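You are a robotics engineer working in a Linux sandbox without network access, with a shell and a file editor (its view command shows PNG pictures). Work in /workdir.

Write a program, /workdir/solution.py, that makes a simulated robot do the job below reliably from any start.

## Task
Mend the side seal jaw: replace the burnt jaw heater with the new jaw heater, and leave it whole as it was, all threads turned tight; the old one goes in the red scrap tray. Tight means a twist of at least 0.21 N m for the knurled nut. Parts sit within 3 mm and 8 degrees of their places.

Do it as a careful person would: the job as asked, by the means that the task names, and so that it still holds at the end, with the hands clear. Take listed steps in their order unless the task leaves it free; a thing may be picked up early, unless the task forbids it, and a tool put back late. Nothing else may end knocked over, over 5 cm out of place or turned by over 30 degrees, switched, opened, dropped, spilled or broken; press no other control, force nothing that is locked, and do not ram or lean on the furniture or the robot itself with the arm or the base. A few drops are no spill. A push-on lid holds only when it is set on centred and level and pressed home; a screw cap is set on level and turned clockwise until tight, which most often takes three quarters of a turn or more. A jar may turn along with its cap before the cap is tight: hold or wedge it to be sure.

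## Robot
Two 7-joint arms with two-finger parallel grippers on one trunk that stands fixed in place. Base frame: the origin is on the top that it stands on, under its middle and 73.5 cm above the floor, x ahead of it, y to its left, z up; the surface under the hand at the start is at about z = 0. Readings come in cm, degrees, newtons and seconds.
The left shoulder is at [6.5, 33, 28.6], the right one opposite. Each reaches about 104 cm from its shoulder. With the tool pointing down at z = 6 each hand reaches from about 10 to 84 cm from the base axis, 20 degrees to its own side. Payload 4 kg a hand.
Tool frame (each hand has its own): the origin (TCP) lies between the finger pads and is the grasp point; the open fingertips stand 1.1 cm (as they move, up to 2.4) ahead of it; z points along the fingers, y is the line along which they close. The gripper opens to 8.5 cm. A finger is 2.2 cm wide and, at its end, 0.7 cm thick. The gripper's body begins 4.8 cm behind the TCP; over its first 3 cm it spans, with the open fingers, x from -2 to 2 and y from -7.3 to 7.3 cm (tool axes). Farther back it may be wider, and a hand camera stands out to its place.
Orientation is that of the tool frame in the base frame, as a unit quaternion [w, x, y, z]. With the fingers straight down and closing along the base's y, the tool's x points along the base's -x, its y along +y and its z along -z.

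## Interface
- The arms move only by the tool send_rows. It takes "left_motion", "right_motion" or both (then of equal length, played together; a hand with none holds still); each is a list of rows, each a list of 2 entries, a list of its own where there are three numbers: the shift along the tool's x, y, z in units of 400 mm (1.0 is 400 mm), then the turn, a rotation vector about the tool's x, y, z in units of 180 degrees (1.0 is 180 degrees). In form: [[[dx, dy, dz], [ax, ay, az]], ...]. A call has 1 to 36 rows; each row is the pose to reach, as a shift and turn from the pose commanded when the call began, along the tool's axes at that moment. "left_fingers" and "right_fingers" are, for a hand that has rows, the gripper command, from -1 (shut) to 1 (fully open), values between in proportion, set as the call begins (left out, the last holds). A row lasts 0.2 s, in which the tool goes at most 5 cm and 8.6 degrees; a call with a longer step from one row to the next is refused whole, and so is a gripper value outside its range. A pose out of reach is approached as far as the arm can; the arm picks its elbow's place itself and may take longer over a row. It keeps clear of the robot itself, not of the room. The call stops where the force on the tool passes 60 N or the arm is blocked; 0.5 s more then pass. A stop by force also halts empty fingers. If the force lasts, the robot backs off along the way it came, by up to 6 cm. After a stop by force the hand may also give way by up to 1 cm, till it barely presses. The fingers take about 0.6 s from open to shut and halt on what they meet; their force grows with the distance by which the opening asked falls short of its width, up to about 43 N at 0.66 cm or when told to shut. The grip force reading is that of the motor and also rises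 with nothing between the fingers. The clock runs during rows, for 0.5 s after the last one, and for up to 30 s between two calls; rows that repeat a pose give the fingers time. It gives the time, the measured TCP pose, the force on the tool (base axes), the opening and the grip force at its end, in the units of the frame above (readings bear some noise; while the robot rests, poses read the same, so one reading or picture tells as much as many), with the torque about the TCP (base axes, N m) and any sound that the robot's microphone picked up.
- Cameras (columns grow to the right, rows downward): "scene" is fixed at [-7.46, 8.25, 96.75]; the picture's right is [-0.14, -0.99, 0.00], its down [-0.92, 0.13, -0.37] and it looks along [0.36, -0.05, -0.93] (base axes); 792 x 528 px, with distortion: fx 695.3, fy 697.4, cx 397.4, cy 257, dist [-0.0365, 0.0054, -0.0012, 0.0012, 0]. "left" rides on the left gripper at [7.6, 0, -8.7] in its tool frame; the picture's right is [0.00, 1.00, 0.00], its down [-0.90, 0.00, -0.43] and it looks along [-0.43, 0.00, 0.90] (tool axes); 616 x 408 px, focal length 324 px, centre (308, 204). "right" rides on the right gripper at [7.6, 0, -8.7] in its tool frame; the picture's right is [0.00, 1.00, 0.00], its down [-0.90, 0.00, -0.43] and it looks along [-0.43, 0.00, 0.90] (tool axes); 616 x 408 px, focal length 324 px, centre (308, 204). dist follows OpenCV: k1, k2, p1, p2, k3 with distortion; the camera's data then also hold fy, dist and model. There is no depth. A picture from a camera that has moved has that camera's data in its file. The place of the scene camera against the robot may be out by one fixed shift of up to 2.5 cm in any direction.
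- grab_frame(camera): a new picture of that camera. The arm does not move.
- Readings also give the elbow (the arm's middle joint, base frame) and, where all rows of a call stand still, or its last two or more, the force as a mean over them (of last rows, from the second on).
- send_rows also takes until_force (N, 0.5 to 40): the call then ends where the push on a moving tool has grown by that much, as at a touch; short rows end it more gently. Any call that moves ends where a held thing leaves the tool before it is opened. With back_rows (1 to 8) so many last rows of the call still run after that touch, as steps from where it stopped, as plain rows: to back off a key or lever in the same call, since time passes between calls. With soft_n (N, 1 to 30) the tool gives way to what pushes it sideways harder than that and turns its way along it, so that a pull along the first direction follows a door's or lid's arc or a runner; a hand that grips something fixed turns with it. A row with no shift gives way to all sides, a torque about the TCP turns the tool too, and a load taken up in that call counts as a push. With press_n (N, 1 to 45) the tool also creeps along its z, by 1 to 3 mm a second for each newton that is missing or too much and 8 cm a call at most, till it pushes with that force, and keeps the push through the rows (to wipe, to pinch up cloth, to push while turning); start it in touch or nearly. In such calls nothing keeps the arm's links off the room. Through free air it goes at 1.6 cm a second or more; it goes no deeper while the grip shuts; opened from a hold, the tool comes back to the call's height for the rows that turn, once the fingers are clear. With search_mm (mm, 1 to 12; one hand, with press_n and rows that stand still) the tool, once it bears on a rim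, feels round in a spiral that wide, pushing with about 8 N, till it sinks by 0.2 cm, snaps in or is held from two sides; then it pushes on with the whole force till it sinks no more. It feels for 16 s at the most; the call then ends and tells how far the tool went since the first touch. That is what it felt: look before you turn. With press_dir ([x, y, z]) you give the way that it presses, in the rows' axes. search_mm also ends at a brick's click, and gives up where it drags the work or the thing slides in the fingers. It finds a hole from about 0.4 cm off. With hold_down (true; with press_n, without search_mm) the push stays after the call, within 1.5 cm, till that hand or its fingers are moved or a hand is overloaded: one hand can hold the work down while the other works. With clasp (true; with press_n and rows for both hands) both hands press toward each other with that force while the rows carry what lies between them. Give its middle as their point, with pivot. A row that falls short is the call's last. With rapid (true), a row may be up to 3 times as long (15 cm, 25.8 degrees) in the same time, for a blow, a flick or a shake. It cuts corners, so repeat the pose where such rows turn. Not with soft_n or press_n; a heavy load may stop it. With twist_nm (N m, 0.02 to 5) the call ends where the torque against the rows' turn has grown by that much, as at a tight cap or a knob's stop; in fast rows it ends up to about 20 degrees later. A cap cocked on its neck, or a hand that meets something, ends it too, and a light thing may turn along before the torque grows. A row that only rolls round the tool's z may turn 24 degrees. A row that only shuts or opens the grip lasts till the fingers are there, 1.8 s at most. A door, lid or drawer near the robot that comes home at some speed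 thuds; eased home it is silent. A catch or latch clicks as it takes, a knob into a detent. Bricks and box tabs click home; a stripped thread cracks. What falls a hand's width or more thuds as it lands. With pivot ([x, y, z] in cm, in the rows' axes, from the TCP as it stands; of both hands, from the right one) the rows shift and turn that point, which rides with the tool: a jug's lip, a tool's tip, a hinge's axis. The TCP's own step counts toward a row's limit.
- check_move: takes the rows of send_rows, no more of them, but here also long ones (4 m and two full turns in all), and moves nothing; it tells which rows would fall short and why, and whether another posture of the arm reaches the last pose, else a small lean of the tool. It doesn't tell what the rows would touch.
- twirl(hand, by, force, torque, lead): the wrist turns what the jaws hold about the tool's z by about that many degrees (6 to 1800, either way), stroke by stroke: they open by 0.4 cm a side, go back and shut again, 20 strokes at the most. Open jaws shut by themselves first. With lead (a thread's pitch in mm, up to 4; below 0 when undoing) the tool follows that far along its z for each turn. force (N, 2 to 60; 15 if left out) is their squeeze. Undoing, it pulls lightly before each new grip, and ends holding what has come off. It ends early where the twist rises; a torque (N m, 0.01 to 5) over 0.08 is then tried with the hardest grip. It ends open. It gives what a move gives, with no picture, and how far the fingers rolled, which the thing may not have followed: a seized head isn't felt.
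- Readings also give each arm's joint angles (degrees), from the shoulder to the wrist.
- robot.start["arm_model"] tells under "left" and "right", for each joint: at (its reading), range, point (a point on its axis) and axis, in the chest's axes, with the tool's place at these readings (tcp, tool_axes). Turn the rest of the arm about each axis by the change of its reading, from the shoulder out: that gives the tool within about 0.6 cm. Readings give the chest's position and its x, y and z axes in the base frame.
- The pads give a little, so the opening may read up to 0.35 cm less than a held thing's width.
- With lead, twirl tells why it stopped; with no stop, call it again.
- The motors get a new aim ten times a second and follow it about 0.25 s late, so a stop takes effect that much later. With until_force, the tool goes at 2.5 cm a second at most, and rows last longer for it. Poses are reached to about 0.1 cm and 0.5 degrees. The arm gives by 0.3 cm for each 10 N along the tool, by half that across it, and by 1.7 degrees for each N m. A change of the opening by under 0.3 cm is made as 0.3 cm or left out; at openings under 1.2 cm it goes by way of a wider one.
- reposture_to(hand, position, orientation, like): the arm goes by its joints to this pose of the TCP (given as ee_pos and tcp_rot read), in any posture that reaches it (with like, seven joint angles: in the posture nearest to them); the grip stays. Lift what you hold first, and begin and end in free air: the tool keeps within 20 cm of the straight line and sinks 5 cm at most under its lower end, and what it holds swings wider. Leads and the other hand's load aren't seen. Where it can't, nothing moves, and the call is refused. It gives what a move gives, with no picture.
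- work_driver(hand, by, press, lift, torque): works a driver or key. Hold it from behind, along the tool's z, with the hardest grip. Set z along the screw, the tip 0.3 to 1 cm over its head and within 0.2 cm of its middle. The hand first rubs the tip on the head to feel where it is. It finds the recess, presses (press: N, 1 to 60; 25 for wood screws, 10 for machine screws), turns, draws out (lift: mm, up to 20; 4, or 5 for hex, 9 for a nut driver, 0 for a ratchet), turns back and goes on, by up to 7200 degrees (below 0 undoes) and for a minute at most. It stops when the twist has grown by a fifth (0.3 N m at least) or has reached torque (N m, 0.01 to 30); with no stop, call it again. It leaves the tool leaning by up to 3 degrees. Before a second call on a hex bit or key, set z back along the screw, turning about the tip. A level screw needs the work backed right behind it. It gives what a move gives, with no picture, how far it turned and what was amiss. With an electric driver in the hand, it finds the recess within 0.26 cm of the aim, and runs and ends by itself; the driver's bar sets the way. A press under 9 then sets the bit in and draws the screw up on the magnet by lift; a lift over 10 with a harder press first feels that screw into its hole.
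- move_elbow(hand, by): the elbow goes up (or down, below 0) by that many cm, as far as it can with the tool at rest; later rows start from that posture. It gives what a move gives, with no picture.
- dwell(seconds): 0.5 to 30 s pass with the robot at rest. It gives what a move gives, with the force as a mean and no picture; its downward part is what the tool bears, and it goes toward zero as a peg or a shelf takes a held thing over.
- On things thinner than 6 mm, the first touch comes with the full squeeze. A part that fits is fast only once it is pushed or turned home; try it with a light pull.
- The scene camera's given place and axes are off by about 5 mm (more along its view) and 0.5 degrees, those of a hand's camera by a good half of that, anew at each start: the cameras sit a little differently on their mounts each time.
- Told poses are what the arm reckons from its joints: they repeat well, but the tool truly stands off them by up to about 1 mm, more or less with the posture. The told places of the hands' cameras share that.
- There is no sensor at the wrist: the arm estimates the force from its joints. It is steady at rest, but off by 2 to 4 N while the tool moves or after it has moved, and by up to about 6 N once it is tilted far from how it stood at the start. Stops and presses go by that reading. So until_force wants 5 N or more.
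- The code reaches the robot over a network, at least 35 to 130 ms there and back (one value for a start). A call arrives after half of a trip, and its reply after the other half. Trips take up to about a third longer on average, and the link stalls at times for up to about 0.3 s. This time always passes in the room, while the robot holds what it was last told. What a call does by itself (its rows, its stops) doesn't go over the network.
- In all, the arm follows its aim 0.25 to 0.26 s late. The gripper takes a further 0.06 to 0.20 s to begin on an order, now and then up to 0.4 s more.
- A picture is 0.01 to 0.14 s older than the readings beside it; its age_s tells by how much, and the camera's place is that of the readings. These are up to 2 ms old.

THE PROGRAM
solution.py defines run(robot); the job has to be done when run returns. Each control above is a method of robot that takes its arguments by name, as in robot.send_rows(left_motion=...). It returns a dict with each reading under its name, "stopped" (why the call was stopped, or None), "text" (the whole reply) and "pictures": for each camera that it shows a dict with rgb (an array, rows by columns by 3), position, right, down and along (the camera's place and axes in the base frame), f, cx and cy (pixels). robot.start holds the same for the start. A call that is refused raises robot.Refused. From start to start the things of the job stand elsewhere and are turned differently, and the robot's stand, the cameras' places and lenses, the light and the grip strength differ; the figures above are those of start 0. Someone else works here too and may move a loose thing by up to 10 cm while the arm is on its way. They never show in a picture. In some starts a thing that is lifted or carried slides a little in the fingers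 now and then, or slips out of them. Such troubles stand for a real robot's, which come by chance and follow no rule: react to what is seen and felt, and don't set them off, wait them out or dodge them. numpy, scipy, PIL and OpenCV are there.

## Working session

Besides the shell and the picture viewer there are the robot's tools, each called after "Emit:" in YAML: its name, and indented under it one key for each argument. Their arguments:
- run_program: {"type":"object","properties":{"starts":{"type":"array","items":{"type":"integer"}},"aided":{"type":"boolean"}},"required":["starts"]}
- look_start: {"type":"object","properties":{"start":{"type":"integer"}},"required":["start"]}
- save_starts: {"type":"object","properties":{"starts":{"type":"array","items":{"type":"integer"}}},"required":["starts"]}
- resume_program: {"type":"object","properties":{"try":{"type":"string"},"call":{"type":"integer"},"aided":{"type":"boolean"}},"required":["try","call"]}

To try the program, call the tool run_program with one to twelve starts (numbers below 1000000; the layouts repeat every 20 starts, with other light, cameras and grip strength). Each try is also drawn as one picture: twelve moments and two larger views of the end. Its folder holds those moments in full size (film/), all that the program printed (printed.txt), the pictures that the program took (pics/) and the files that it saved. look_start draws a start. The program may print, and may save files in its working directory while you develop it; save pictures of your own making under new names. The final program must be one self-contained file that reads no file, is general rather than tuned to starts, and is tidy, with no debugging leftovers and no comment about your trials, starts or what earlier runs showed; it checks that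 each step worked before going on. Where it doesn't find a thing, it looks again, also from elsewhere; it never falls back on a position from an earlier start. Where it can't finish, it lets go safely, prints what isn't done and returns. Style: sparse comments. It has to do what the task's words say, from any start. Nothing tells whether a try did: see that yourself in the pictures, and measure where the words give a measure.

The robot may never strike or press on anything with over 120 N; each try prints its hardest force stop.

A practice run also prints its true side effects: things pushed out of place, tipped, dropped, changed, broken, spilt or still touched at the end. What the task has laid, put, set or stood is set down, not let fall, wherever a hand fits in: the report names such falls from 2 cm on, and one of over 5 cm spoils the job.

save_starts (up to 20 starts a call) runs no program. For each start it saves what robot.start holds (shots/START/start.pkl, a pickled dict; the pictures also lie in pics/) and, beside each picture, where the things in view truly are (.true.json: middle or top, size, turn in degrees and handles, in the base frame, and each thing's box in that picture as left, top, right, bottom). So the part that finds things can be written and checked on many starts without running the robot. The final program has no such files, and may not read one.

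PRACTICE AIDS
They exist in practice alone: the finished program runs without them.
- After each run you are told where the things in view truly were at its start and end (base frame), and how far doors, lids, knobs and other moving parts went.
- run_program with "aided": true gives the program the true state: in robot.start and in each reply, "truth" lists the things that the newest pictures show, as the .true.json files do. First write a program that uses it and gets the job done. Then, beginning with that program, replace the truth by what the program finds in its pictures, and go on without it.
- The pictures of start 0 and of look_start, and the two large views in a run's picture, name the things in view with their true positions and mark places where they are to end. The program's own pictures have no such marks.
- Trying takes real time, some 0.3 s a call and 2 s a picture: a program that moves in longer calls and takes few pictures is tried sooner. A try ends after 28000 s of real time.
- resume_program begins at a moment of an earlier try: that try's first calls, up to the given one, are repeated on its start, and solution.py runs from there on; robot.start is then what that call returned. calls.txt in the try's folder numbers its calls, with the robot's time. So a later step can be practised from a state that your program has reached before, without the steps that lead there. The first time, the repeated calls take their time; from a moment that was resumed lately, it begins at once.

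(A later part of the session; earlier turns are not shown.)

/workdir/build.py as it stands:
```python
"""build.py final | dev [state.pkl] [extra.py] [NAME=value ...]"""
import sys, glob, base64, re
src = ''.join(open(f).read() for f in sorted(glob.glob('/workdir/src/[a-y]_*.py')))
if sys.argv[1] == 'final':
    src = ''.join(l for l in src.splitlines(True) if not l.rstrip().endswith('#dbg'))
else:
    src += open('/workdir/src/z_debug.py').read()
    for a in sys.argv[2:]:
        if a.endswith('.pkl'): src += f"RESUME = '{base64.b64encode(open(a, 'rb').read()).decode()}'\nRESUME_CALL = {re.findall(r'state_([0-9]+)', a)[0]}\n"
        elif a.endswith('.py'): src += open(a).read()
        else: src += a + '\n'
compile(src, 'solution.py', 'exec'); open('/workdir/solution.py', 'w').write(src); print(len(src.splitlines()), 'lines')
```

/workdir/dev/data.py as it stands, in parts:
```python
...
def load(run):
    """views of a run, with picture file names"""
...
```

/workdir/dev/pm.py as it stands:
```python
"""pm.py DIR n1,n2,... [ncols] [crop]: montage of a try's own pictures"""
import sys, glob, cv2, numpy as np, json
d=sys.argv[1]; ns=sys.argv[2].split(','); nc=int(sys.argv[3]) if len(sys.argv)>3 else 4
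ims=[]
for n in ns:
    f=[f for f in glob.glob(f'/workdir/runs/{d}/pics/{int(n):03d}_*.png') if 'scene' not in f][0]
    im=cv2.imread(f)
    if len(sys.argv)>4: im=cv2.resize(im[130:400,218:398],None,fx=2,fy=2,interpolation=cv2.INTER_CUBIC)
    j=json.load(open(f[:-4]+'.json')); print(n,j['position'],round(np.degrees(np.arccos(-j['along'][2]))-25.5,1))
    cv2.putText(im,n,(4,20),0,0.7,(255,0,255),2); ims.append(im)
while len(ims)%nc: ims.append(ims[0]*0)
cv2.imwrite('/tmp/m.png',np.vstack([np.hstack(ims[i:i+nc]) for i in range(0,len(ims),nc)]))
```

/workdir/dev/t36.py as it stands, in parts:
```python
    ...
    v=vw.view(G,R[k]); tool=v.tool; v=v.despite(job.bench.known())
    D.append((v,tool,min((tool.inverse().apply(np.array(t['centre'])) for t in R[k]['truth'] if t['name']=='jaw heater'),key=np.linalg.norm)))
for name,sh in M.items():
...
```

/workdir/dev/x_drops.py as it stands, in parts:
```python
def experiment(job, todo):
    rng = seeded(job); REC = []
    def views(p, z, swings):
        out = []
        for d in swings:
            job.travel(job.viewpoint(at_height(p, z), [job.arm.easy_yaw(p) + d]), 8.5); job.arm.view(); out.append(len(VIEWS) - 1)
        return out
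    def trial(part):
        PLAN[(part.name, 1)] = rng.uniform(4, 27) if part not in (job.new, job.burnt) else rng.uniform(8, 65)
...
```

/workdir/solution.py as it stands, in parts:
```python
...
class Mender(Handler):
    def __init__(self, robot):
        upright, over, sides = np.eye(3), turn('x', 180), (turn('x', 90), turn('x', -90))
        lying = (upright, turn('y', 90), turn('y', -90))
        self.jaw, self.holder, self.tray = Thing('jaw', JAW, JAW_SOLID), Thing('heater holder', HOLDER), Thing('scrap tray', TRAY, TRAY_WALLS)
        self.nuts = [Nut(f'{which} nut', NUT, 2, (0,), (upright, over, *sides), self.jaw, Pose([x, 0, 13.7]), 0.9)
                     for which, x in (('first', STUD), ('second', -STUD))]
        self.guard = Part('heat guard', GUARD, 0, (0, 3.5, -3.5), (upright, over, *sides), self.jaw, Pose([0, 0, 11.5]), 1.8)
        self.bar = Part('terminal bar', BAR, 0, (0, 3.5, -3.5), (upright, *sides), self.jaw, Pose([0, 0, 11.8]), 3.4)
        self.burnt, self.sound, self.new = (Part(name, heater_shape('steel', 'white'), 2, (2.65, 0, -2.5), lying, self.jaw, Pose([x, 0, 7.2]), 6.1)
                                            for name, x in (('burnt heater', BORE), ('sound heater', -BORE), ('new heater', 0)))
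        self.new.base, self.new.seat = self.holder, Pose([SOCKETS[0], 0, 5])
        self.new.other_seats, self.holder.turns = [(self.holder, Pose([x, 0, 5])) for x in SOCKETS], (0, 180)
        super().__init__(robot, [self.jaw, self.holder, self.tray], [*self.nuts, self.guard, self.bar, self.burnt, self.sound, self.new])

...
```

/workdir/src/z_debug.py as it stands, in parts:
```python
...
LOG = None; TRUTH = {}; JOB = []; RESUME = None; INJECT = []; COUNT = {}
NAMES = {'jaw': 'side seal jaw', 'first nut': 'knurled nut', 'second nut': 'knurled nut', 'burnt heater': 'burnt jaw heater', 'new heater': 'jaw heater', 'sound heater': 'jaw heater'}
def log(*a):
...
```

View /tmp/m.png

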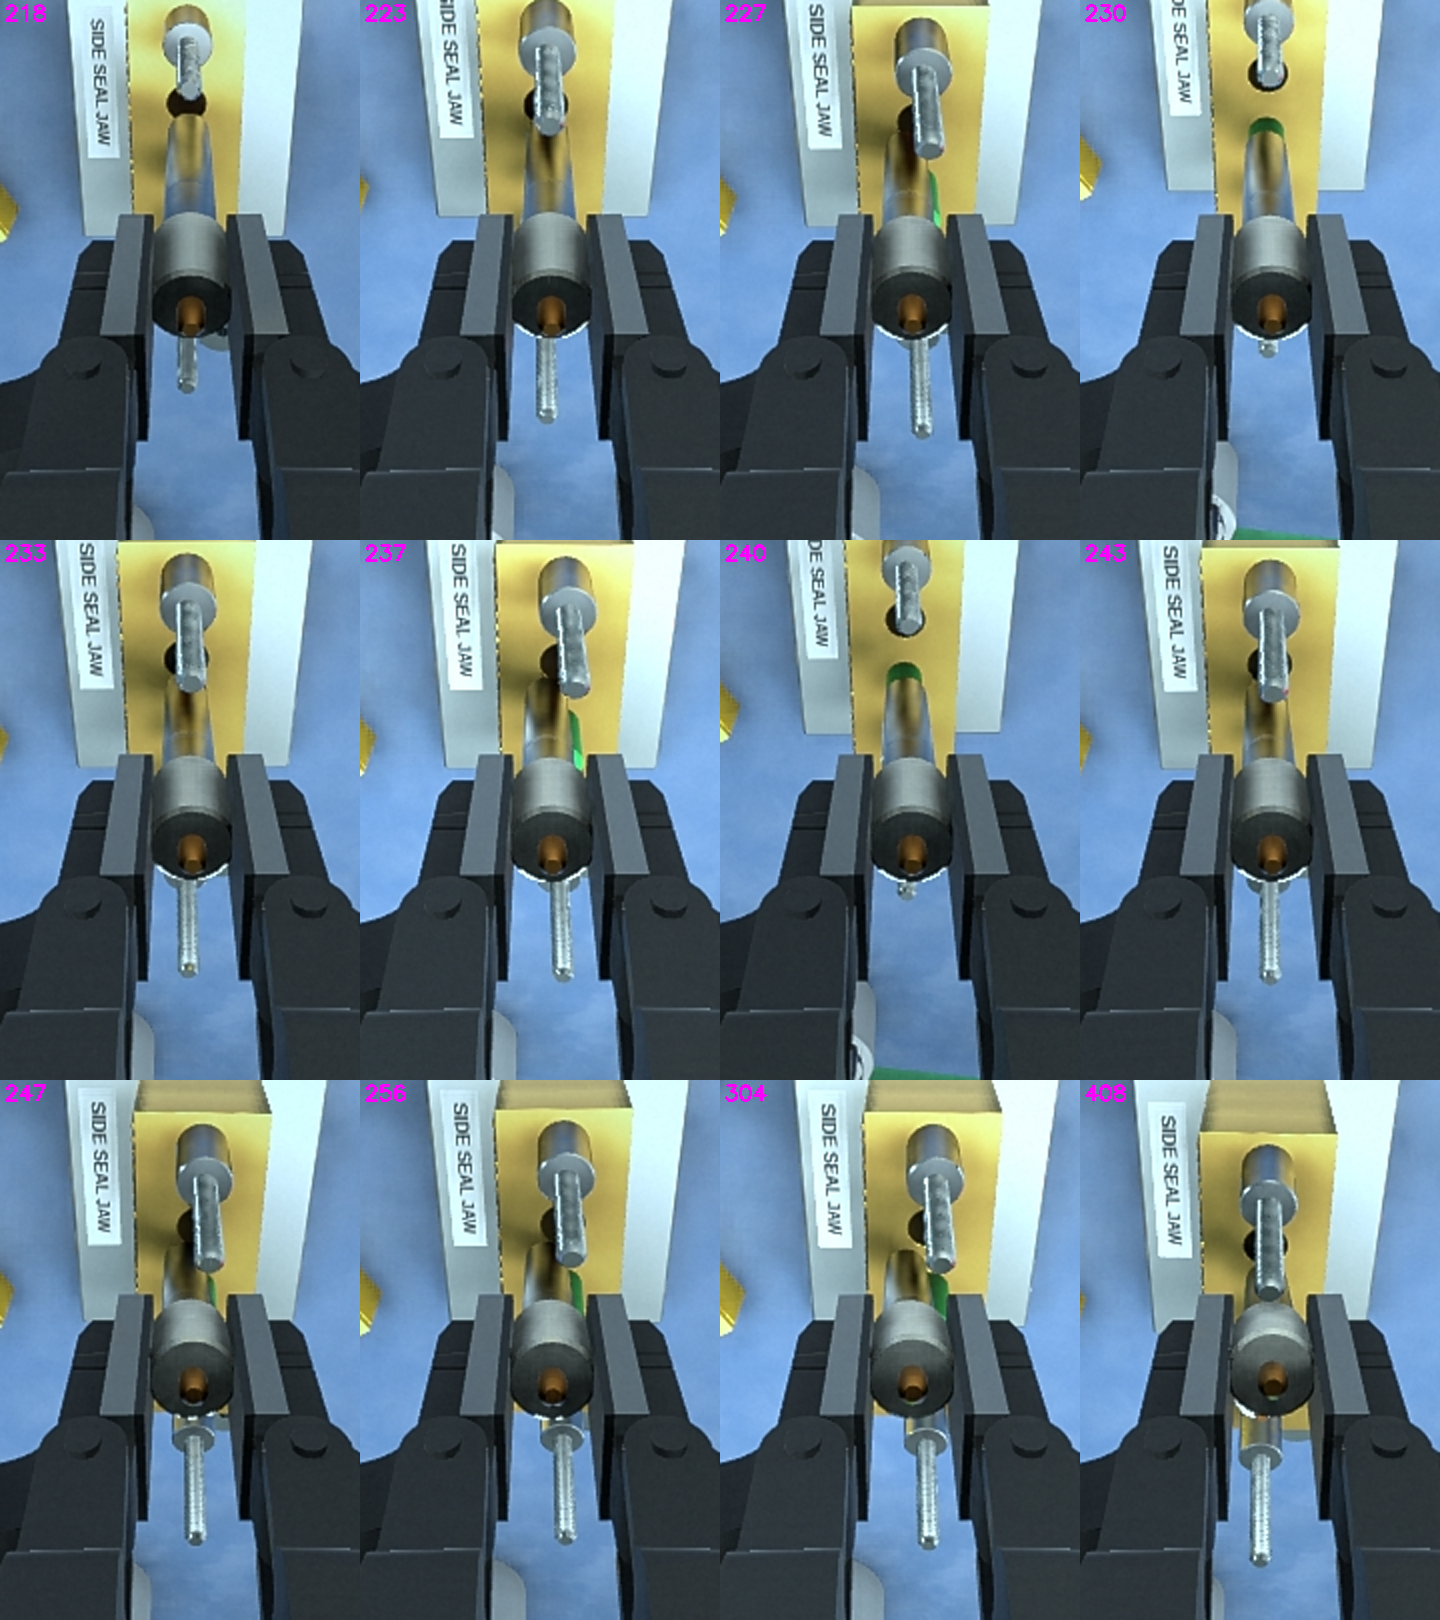

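```bash
cd /workdir && python3 - <<'E'
import glob, json, numpy as np
for f in sorted(glob.glob('runs/028_start312/pics/*left.json')):
    j=json.load(open(f)); n=int(f.split('/')[-1][:3])
    if n>190: print(n,j['position'],round(np.degrees(np.arccos(-j['along'][2]))-25.5,1), end=' | ')
E
echo; cat dev/vw.py; grep -h "^hold new" runs/0[12]*/log.txt | awk '{print}' | grep -v "tilt [01]$" | cut -c1-150 | head -80
```

```text
191 [37.51, -1.28, 28.83] -0.4 | 192 [37.5, -1.28, 28.82] -0.4 | 197 [40.48, -1.28, 20.31] -0.1 | 203 [17.59, -12.08, 26.69] 0.0 | 212 [15.23, -8.54, 21.93] 0.1 | 215 [25.48, -13.93, 21.89] -0.2 | 217 [29.12, -2.78, 21.76] 0.4 | 219 [45.62, -28.21, 28.76] 0.1 | 223 [44.59, -20.69, 18.05] -0.1 | 229 [40.43, -1.22, 28.33] 0.2 | 233 [40.53, -1.19, 20.42] -0.5 | 238 [37.54, -1.36, 28.71] 0.2 | 241 [44.28, 28.68, 18.29] 0.0 | 244 [44.2, 28.68, 11.33] -0.3 | 249 [39.85, -3.19, 27.72] -0.4 | 252 [39.89, -3.27, 22.29] -0.4 | 258 [37.61, -1.31, 28.61] -0.2 | 260 [42.61, 19.58, 19.49] 0.2 | 263 [42.6, 19.55, 11.79] 0.1 | 268 [44.45, 11.31, 25.72] 0.3 | 271 [44.38, 11.39, 21.98] -0.1 | 276 [37.55, -1.4, 28.56] 0.4 | 278 [39.44, 5.57, 18.31] -0.1 | 282 [39.75, 14.74, 11.33] -0.0 | 287 [49.21, 13.4, 27.73] -0.1 | 291 [49.17, 13.42, 24.88] 0.1 | 295 [37.59, -1.37, 28.67] -0.0 | 299 [49.24, 13.39, 24.81] 0.0 | 336 [37.49, -1.34, 28.68] 0.1 | 339 [31.36, 3.27, 18.24] 0.2 | 343 [29.65, 2.17, 11.23] 0.1 | 348 [47.37, 3.61, 27.61] 0.3 | 351 [47.79, 3.8, 25.17] 3.3 | 354 [48.02, 3.93, 24.27] 3.8 | 357 [47.95, 3.93, 28.22] 3.8 | 360 [47.77, 3.79, 24.75] 3.2 | 362 [47.83, 3.82, 24.33] 3.3 | 364 [47.72, 3.8, 28.32] 3.3 | 368 [47.5, 3.87, 24.57] 3.8 | 370 [47.57, 3.89, 24.26] 3.8 | 372 [47.44, 3.9, 28.33] 3.8 | 375 [47.33, 3.77, 24.75] 3.5 | 377 [47.33, 3.81, 24.32] 3.5 | 380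 [47.24, 3.83, 28.29] 3.5 | 383 [47.16, 3.83, 24.64] 4.0 | 385 [47.2, 3.83, 24.27] 4.0 | 387 [47.09, 3.79, 28.24] 4.0 | 390 [46.87, 3.78, 24.69] 3.5 | 392 [46.91, 3.79, 24.36] 3.5 | 398 [38.57, -3.25, 28.67] -0.1 | 403 [46.26, 3.48, 24.85] -0.2 | 440 [38.69, -3.15, 28.68] -0.2 | 
"""vw.py run start view,view,... [scale] [ncols] -> /tmp/m.png ; also a library"""
import sys, json, glob, re, runpy
import numpy as np, cv2
def code():
    src = ''.join(open(f).read() for f in sorted(glob.glob('/workdir/src/[a-z]_*.py'))); G = {}; exec(compile(src, 'src', 'exec'), G); G['log'] = lambda *a: print(*a); return G
def records(run, start):
    d = glob.glob(f'/workdir/runs/{int(run):03d}_start{start}*')[0]; d = [x for x in glob.glob(f'/workdir/runs/{int(run):03d}_start{start}*') if re.search(rf'start{start}(\D|$)', x)][0]
    V = json.load(open(d + '/views.json')); P = [f for f in glob.glob(d + '/pics/*.png') if not f.split('/')[-1].startswith('000')]
    P.sort(key=lambda f: int(f.split('/')[-1].split('_')[0]))
    for v, f in zip(V, P[len(P) - len(V):] if len(P) > len(V) else P): v['file'] = f
    return V
def view(G, r):
    pic = dict(r, rgb=cv2.imread(r['file'])[..., ::-1]); v = G['View'](pic, G['Pose'](r['p'], r['R']), r['gap'], G['Pose'](*r['mount'])); v.raw = pic['rgb'].copy(); v.tool = G['Pose'](r['p'], r['R']); return v
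def draw(v, model, pose, col=(255, 0, 255)):
    e = v.edges(model, pose, 1.5)
    if e:
        for (x, y), o in zip(e['uv'], e['offset']): cv2.circle(v.raw, (int(round(x)), int(round(y))), 1, (0, 255, 0) if abs(o) < 1.2 else col, -1)
def sheet(ims, scale=0.8, nc=3, out='/tmp/m.png'):
    ims = [cv2.resize(np.ascontiguousarray(i), None, fx=scale, fy=scale, interpolation=cv2.INTER_AREA if scale < 1 else cv2.INTER_CUBIC) for i in ims]; ims += [ims[0] * 0] * (-len(ims) % nc)
    cv2.imwrite(out, np.vstack([np.hstack(ims[k:k + nc]) for k in range(0, len(ims), nc)])[..., ::-1])
if __name__ == '__main__':
    R = records(*sys.argv[1:3]); ks = [int(k) for k in sys.argv[3].split(',')]
    sheet([cv2.putText(cv2.imread(R[k]['file'])[..., ::-1].copy(), str(k), (5, 25), 0, 0.9, (255, 255, 0), 2) for k in ks], float(sys.argv[4]) if len(sys.argv) > 4 else 0.8, int(sys.argv[5]) if len(sys.argv) > 5 else min(3, len(ks)))
hold new heater [42.16, 12.68, 6.53] u [-0.09, -0.21, 0.97] score 0.31 sup 0.44 err [0.56, 1.28, -0.67] tilt 0 BIG
hold new heater [41.09, 10.24, 16.15] u [0.1, 0.2, 0.97] score 0.45 sup 0.61 err [-0.01, 0.04, -0.15] tilt 13
hold new heater [42.09, 12.56, 6.69] u [-0.1, -0.22, 0.97] score 0.28 sup 0.40 err [0.49, 1.26, -0.51] tilt 0 BIG
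hold new heater [51.1, -6.55, 9.49] u [0.0, -0.0, 1.0] score 0.24 sup 0.29 err [-0.8, 0.85, -0.91] tilt 14 BIG
hold new heater [51.98, -7.47, 7.37] u [-0.18, 0.2, 0.96] score 0.34 sup 0.51 err [0.08, -0.07, -0.23] tilt 14
hold new heater [41.39, 10.87, 15.72] u [0.05, 0.1, 0.99] score 0.54 sup 0.68 err [-0.01, -0.13, 0.12] tilt 9
hold new heater [40.91, 9.82, 8.32] u [0.06, 0.13, 0.99] score 0.22 sup 0.39 err [-0.69, -1.48, 1.12] tilt 1 BIG
hold new heater [40.89, 9.74, 8.26] u [0.05, 0.11, 0.99] score 0.23 sup 0.39 err [-0.61, -1.56, 1.06] tilt 0 BIG
hold new heater [42.4, 12.4, 14.53] u [-0.15, -0.3, 0.94] score 0.23 sup 0.27 err [0.3, 0.4, -3.87] tilt 21 BIG
hold new heater [42.7, 11.43, 11.59] u [-0.03, -0.01, 1.0] score 0.15 sup 0.26 err [-0.2, -0.67, -5.21] tilt 22 BIG
hold new heater [41.92, 10.85, 15.39] u [-0.02, 0.0, 1.0] score 0.16 sup 0.25 err [-0.48, -1.25, -3.01] tilt 24 BIG
hold new heater [42.37, 10.89, 12.95] u [-0.03, -0.01, 1.0] score 0.11 sup 0.21 err [-0.43, -1.11, -3.85] tilt 25 BIG
hold new heater [50.0, -5.38, 9.33] u [0.22, -0.24, 0.95] score 0.16 sup 0.25 err [-0.2, 0.22, -4.07] tilt 23 BIG
hold new heater [50.13, -6.04, 9.59] u [0.0, -0.01, 1.0] score 0.07 sup 0.16 err [0.83, -0.84, -3.91] tilt 24 BIG
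hold new heater [50.07, -6.18, 9.63] u [-0.0, 0.0, 1.0] score 0.07 sup 0.16 err [0.87, -0.88, -3.87] tilt 23 BIG
hold new heater [50.16, -6.26, 10.25] u [0.0, 0.0, 1.0] score 0.07 sup 0.16 err [0.96, -0.96, -3.25] tilt 23 BIG
hold new heater [31.89, 8.2, 6.62] u [0.12, -0.17, 0.98] score 0.32 sup 0.45 err [-0.71, 1.0, -0.58] tilt 0 BIG
hold new heater [33.18, 6.24, 16.04] u [-0.1, 0.14, 0.98] score 0.50 sup 0.59 err [-0.02, 0.04, -0.06] tilt 11
hold new heater [31.93, 8.1, 6.59] u [0.1, -0.14, 0.98] score 0.32 sup 0.45 err [-0.67, 1.0, -0.61] tilt 0 BIG
hold new heater [33.13, 6.5, 15.74] u [-0.11, 0.15, 0.98] score 0.50 sup 0.59 err [-0.07, 0.1, -0.26] tilt 10
hold new heater [35.04, 13.73, 15.16] u [0.0, -0.0, 1.0] score 0.45 sup 0.57 
hold new heater [35.05, 13.66, 7.18] u [-0.0, 0.0, 1.0] score 0.46 sup 0.64 
hold new heater [27.87, 16.32, 15.26] u [0.01, 0.0, 1.0] score 0.37 sup 0.48 
hold new heater [27.91, 16.23, 7.27] u [-0.0, 0.0, 1.0] score 0.49 sup 0.67 
hold new heater [41.84, -6.77, 7.57] u [-0.07, -0.05, 1.0] score 0.68 sup 0.74 err [-0.06, 0.03, 0.17] tilt 4
hold new heater [35.49, 0.77, 15.27] u [-0.0, -0.0, 1.0] score 0.42 sup 0.66 
hold new heater [35.38, 0.65, 7.14] u [-0.0, -0.0, 1.0] score 0.27 sup 0.20 
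hold new heater [24.44, -4.2, 3.56] u [0.95, 0.31, -0.0] score 0.55 sup 0.49 err [0.04, 0.0, -0.24] tilt 88
hold new heater [52.12, -25.18, 7.38] u [0.0, -0.0, 1.0] score 0.64 sup 0.76 err [0.02, -0.08, -0.02] tilt 2
hold new heater [24.82, 21.1, 14.84] u [-0.05, -0.11, 0.99] score 0.45 sup 0.65 err [-0.08, 0.2, -0.46] tilt 0 BIG
hold new heater [24.79, 21.0, 12.7] u [-0.0, 0.0, 1.0] score 0.54 sup 0.71 err [-0.01, 0.1, -0.5] tilt 7 BIG
hold new heater [24.94, 21.42, 11.55] u [-0.01, 0.0, 1.0] score 0.38 sup 0.50 err [-0.06, 0.12, -0.45] tilt 7 BIG
hold new heater [24.87, 21.06, 15.44] u [-0.0, -0.0, 1.0] score 0.37 sup 0.53 err [-0.03, 0.06, -0.46] tilt 7 BIG
hold new heater [24.83, 21.11, 12.8] u [-0.0, -0.0, 1.0] score 0.49 sup 0.66 err [-0.07, 0.21, -0.4] tilt 7 BIG
hold new heater [24.93, 21.63, 12.54] u [-0.0, -0.01, 1.0] score 0.31 sup 0.45 err [0.03, 0.33, -0.56] tilt 14 BIG
hold new heater [24.63, 20.56, 15.14] u [0.05, 0.13, 0.99] score 0.45 sup 0.67 err [-0.07, -0.14, -0.66] tilt 15 BIG
hold new heater [24.81, 21.13, 12.3] u [0.0, -0.01, 1.0] score 0.43 sup 0.61 err [-0.09, -0.07, -0.8] tilt 6 BIG
hold new heater [24.8, 20.9, 10.15] u [0.01, -0.03, 1.0] score 0.39 sup 0.51 err [-0.1, -0.1, -0.65] tilt 3 BIG
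hold new heater [24.92, 21.39, 15.89] u [0.03, 0.07, 1.0] score 0.44 sup 0.65 err [-0.08, 0.09, -0.01] tilt 4
```

```bash
cd /workdir && python3 dev/pm.py 028_start312 343,348,351,354,357,360,372,387,390,392,287,291 6 c
```

```text
343 [29.65, 2.17, 11.23] 0.1
348 [47.37, 3.61, 27.61] 0.3
351 [47.79, 3.8, 25.17] 3.3
354 [48.02, 3.93, 24.27] 3.8
357 [47.95, 3.93, 28.22] 3.8
360 [47.77, 3.79, 24.75] 3.2
372 [47.44, 3.9, 28.33] 3.8
387 [47.09, 3.79, 28.24] 4.0
390 [46.87, 3.78, 24.69] 3.5
392 [46.91, 3.79, 24.36] 3.5
287 [49.21, 13.4, 27.73] -0.1
291 [49.17, 13.42, 24.88] 0.1
```

View /tmp/m.png

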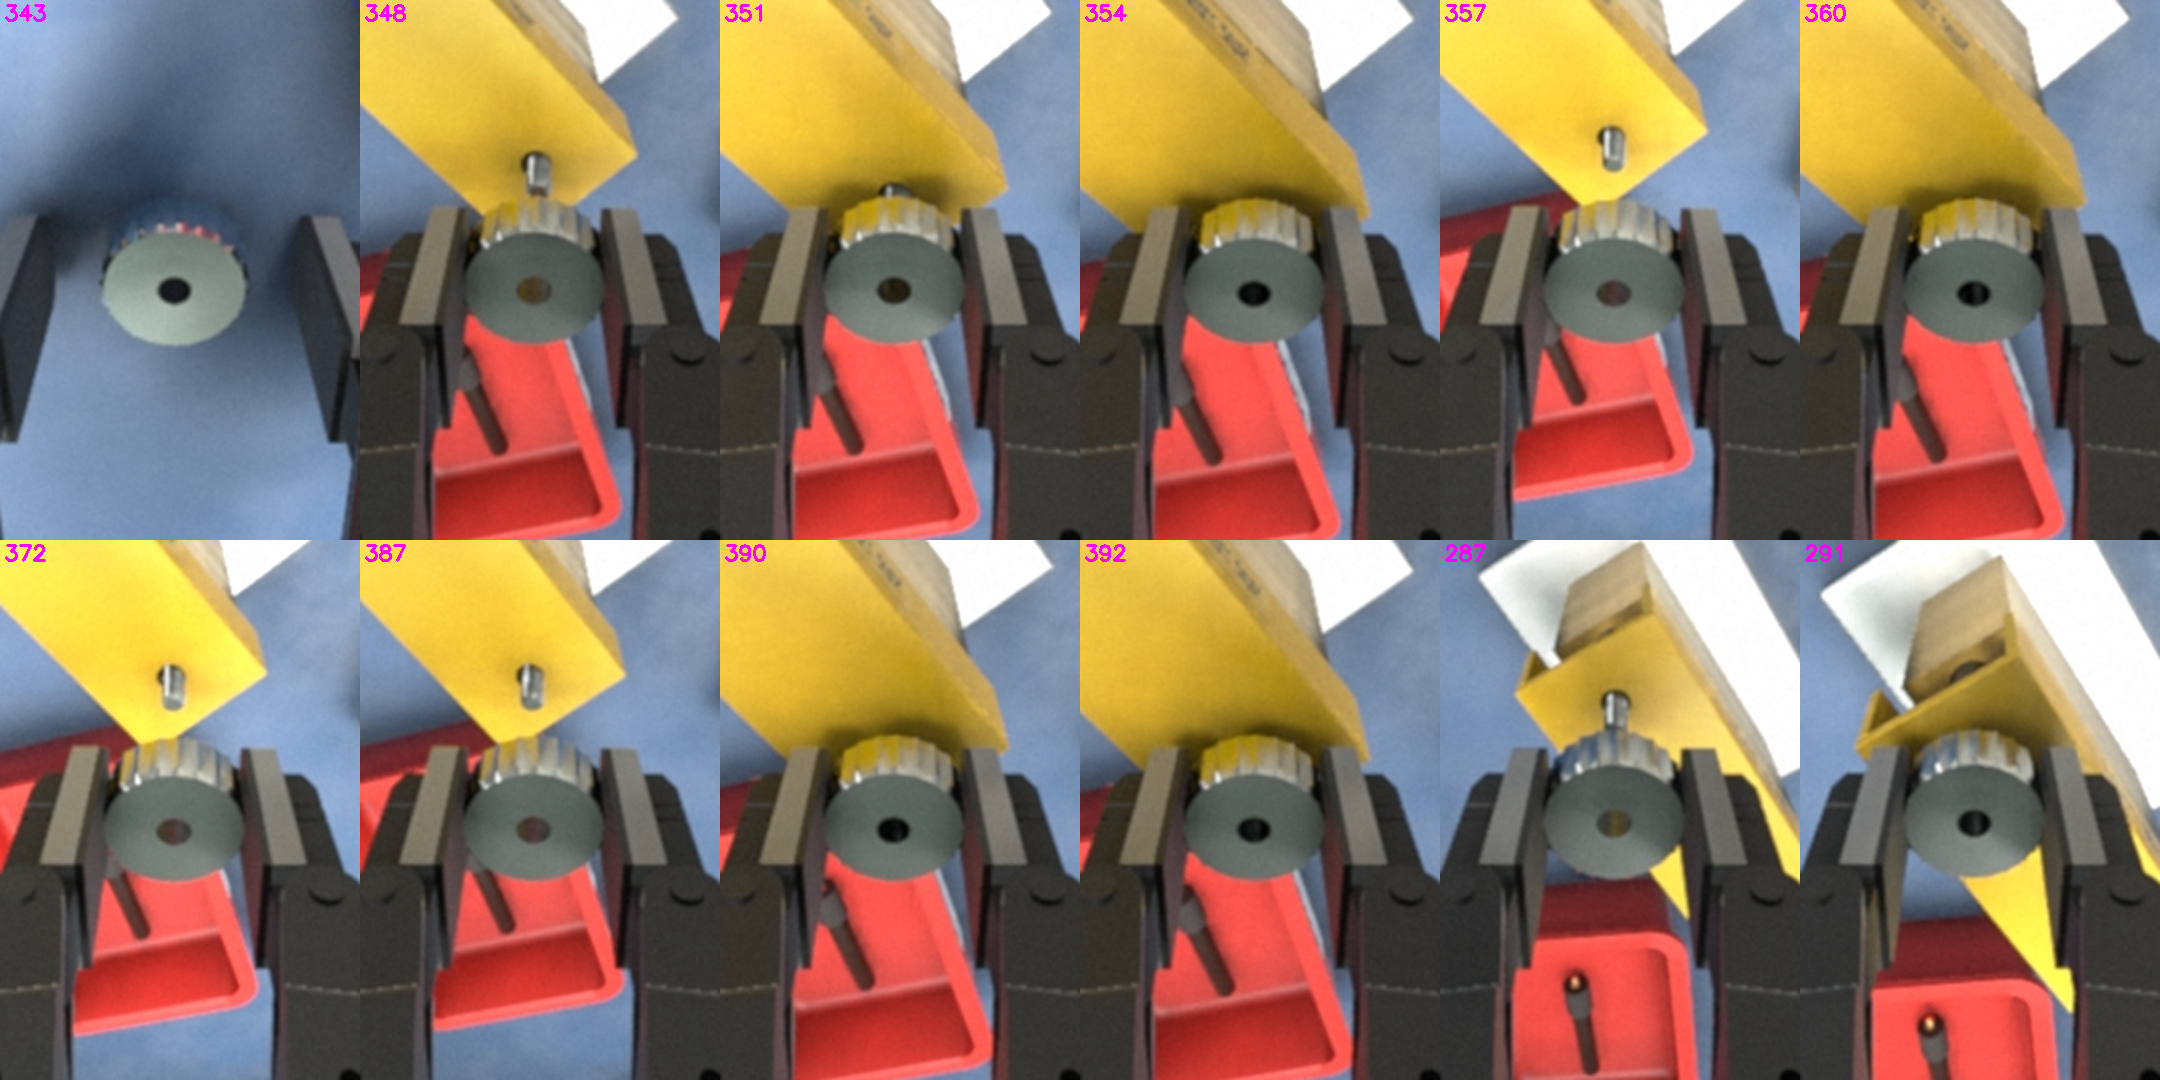

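```bash
cd /workdir && python3 build.py dev && cat > dev/t37.py <<'E'
import json,glob,numpy as np,re,sys
for d in sorted(glob.glob('runs/*/views.json')):
    src=open(d.replace('views.json','solution.py')).read()
    if 'def experiment' in src: continue
    try: V=json.load(open(d))
    except Exception: continue
    out=[]
    for k,v in enumerate(V):
        if not v.get('truth') or 'R' not in v: continue
        R=np.array(v['R']);p=np.array(v['p'])
        for t in v['truth']:
            w={'knurled nut':2.75,'heat guard':4.2,'terminal bar':2.8,'jaw heater':1.55,'burnt jaw heater':1.55}.get(t['name'])
            if w and 'centre' in t and abs(v['gap']-w)<0.3:
                q=R.T@(np.array(t['centre'])-p); tt=np.degrees(np.arccos(-R[2,2]))
                z0=4.4 if 'heater' in t['name'] else 1.75
                if np.linalg.norm(q)<7 and abs(q[1])<0.6 and tt<2 and (abs(q[0])>0.17 or abs(q[2]-z0)>0.25 or t['tilt']>=2):
                    out.append(f"v{k} {t['name'][:9]} {np.round(q-[0,0,z0],2).tolist()} t{t['tilt']}")
    if out: print(d.split('/')[1],' | '.join(out[:8]))
E
python3 dev/t37.py | cut -c1-330
```

```text
1605 lines
009_start7 v11 jaw heate [0.13, 0.03, 0.26] t0 | v13 jaw heate [0.05, -0.01, 0.29] t0
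011_start0 v7 knurled n [0.12, -0.01, 0.38] t1 | v14 heat guar [0.01, -0.01, 0.45] t0 | v15 heat guar [0.04, 0.02, 0.77] t1 | v37 heat guar [-0.1, -0.0, 0.47] t0 | v38 heat guar [-0.1, -0.0, 0.47] t0 | v39 heat guar [-0.11, 0.03, 0.48] t1 | v40 heat guar [-0.08, -0.03, 0.41] t0
011_start10 v14 heat guar [0.06, 0.05, 0.39] t0 | v15 heat guar [0.01, -0.06, 0.64] t0 | v31 jaw heate [-4.14, 0.09, 0.03] t0 | v40 heat guar [-0.06, 0.01, 0.46] t0 | v41 heat guar [-0.06, 0.01, 0.46] t0 | v42 heat guar [0.02, -0.02, 0.37] t1 | v43 heat guar [0.11, 0.04, -0.48] t0
011_start11 v14 heat guar [-0.01, -0.01, 0.4] t0 | v15 heat guar [0.03, 0.08, 0.32] t1 | v31 jaw heate [4.15, -0.08, 0.08] t0 | v40 heat guar [0.07, 0.02, 0.45] t0 | v41 heat guar [0.08, 0.02, 0.35] t0 | v42 heat guar [0.03, -0.06, 0.36] t1 | v43 heat guar [0.07, -0.04, 0.31] t1
011_start13 v14 heat guar [0.01, 0.03, 0.4] t0 | v15 heat guar [0.07, -0.02, 0.48] t0 | v31 jaw heate [-4.26, -0.01, 0.07] t0 | v42 heat guar [-0.03, -0.05, 0.37] t0 | v43 heat guar [-0.03, -0.05, 0.37] t0 | v44 heat guar [-0.04, 0.01, 0.38] t0 | v45 heat guar [-0.1, 0.04, 0.34] t0
011_start14 v14 heat guar [0.04, 0.01, 0.37] t0 | v15 heat guar [0.11, -0.02, 0.44] t0 | v31 jaw heate [-4.19, -0.0, 0.12] t0 | v37 terminal  [-0.17, -0.01, 0.03] t0 | v40 heat guar [-0.13, 0.04, 0.34] t1 | v41 heat guar [-0.13, 0.04, 0.34] t1 | v42 heat guar [-0.1, -0.01, 0.43] t1 | v43 heat guar [-0.1, 0.01, 0.35] t0
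011_start16 v11 knurled n [0.19, -0.0, 0.06] t0 | v14 heat guar [-0.04, -0.08, 0.3] t0 | v15 heat guar [-0.03, -0.0, 0.26] t1 | v31 jaw heate [-4.13, 0.04, 0.03] t0 | v40 heat guar [0.0, -0.04, 0.34] t0 | v41 heat guar [0.0, -0.04, 0.34] t0 | v42 heat guar [-0.08, -0.06, 0.44] t1
011_start17 v14 heat guar [-0.01, 0.08, 0.34] t0 | v15 heat guar [-0.02, 0.04, 0.78] t0 | v31 jaw heate [4.25, 0.08, -0.01] t0
011_start18 v14 heat guar [-0.08, 0.01, 0.43] t0 | v15 heat guar [-0.06, 0.03, 0.35] t0 | v40 heat guar [-0.15, 0.03, 0.43] t1 | v41 heat guar [-0.15, 0.03, 0.43] t1 | v42 heat guar [-0.23, -0.01, 0.31] t2 | v43 heat guar [-0.16, -0.05, 0.34] t0
011_start19 v10 knurled n [-0.12, -0.09, 0.87] t0 | v11 knurled n [-0.14, -0.02, 0.8] t1 | v14 heat guar [0.01, 0.02, 0.4] t0 | v15 heat guar [-0.02, -0.08, 0.59] t0 | v31 jaw heate [4.14, 0.02, 0.09] t0 | v34 terminal  [0.01, -0.02, 0.64] t0 | v35 terminal  [0.01, -0.02, 0.64] t0 | v36 terminal  [-0.02, -0.05, 0.63] t0
011_start26 v14 heat guar [-0.05, -0.01, 0.32] t0 | v15 heat guar [-0.03, 0.05, 0.53] t0 | v19 terminal  [0.04, 0.05, 0.35] t0 | v31 jaw heate [4.27, -0.02, 0.07] t0 | v34 terminal  [-0.03, 0.04, 0.55] t0 | v35 terminal  [-0.03, 0.04, 0.55] t0 | v36 terminal  [0.02, 0.08, 0.48] t0 | v37 terminal  [0.03, -0.0, 0.45] t0
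011_start7 v13 heat guar [-0.01, -0.01, 0.5] t0 | v14 heat guar [-0.03, -0.01, 0.46] t0 | v30 jaw heate [-4.12, 0.1, -0.0] t0 | v35 terminal  [-0.01, 0.02, 0.36] t0 | v36 terminal  [0.02, -0.04, 0.29] t0 | v39 heat guar [0.06, -0.03, 0.46] t0 | v40 heat guar [0.06, -0.03, 0.46] t0 | v41 heat guar [0.04, -0.04, 0.44] t1
011_start8 v13 heat guar [0.04, -0.05, 0.3] t0 | v14 heat guar [-0.04, -0.03, 0.38] t0 | v30 jaw heate [4.26, -0.11, -0.02] t0 | v39 heat guar [-0.0, 0.03, 0.41] t0 | v40 heat guar [-0.0, 0.03, 0.41] t0 | v41 heat guar [-0.02, 0.02, 0.35] t1 | v42 heat guar [0.05, 0.01, 0.3] t0
014_start0 v33 jaw heate [4.13, -0.0, -0.02] t0
014_start1 v35 jaw heate [4.16, -0.03, 0.14] t0 | v37 jaw heate [4.08, -0.03, 0.13] t0 | v40 jaw heate [0.29, 0.03, 0.04] t9
014_start3 v33 jaw heate [-4.25, 0.01, 0.06] t0
014_start4 v32 jaw heate [4.06, 0.01, -0.01] t0 | v34 jaw heate [4.02, -0.03, 0.08] t0 | v37 jaw heate [4.21, 0.03, 0.0] t0
014_start5 v33 jaw heate [4.14, -0.03, -0.04] t0
017_start9 v29 terminal  [-0.01, 0.03, 0.15] t180 | v30 terminal  [0.02, 0.03, 0.12] t180
021_start0 v2 knurled n [-0.99, -0.07, 0.01] t180 | v3 knurled n [-1.03, 0.01, -0.03] t180
025_start201 v31 jaw heate [0.02, -0.0, 0.26] t0 | v32 jaw heate [0.01, -0.02, 0.29] t0 | v32 jaw heate [4.17, -0.13, 0.25] t0
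025_start204 v32 jaw heate [4.11, -0.07, 0.0] t0
025_start207 v20 terminal  [-0.06, -0.0, 0.38] t0 | v39 jaw heate [2.73, 0.05, -2.55] t88 | v50 jaw heate [4.17, -0.03, 0.02] t0 | v59 heat guar [-0.07, -0.05, 0.81] t0 | v60 heat guar [-0.14, -0.0, 0.8] t1
025_start213 v35 jaw heate [-4.14, -0.01, 0.04] t0
025_start215 v36 jaw heate [-4.26, 0.02, 0.06] t0
025_start216 v20 terminal  [-0.19, 0.06, 0.07] t1 | v25 burnt jaw [-0.18, 0.06, -0.07] t0 | v38 jaw heate [-0.36, 0.06, -0.14] t6 | v40 jaw heate [-0.21, 0.1, -0.17] t4 | v47 terminal  [-0.2, 0.07, -0.07] t0 | v64 knurled n [-0.23, -0.02, 0.04] t0 | v65 knurled n [-0.25, 0.0, -0.09] t0
025_start219 v20 terminal  [-0.18, -0.03, 0.26] t0 | v33 jaw heate [4.16, -0.13, 0.02] t0
025_start224 v32 jaw heate [4.11, 0.0, 0.07] t0
025_start227 v32 jaw heate [4.17, -0.06, 0.06] t0
025_start244 v32 jaw heate [4.12, -0.03, -0.02] t0 | v42 heat guar [-0.01, -0.11, 0.39] t0 | v72 knurled n [0.19, -0.02, 0.15] t0/workdir/dev/t37.py:14: RuntimeWarning: invalid value encountered in arccos
  q=R.T@(np.array(t['centre'])-p); tt=np.degrees(np.arccos(-R[2,2]))
```

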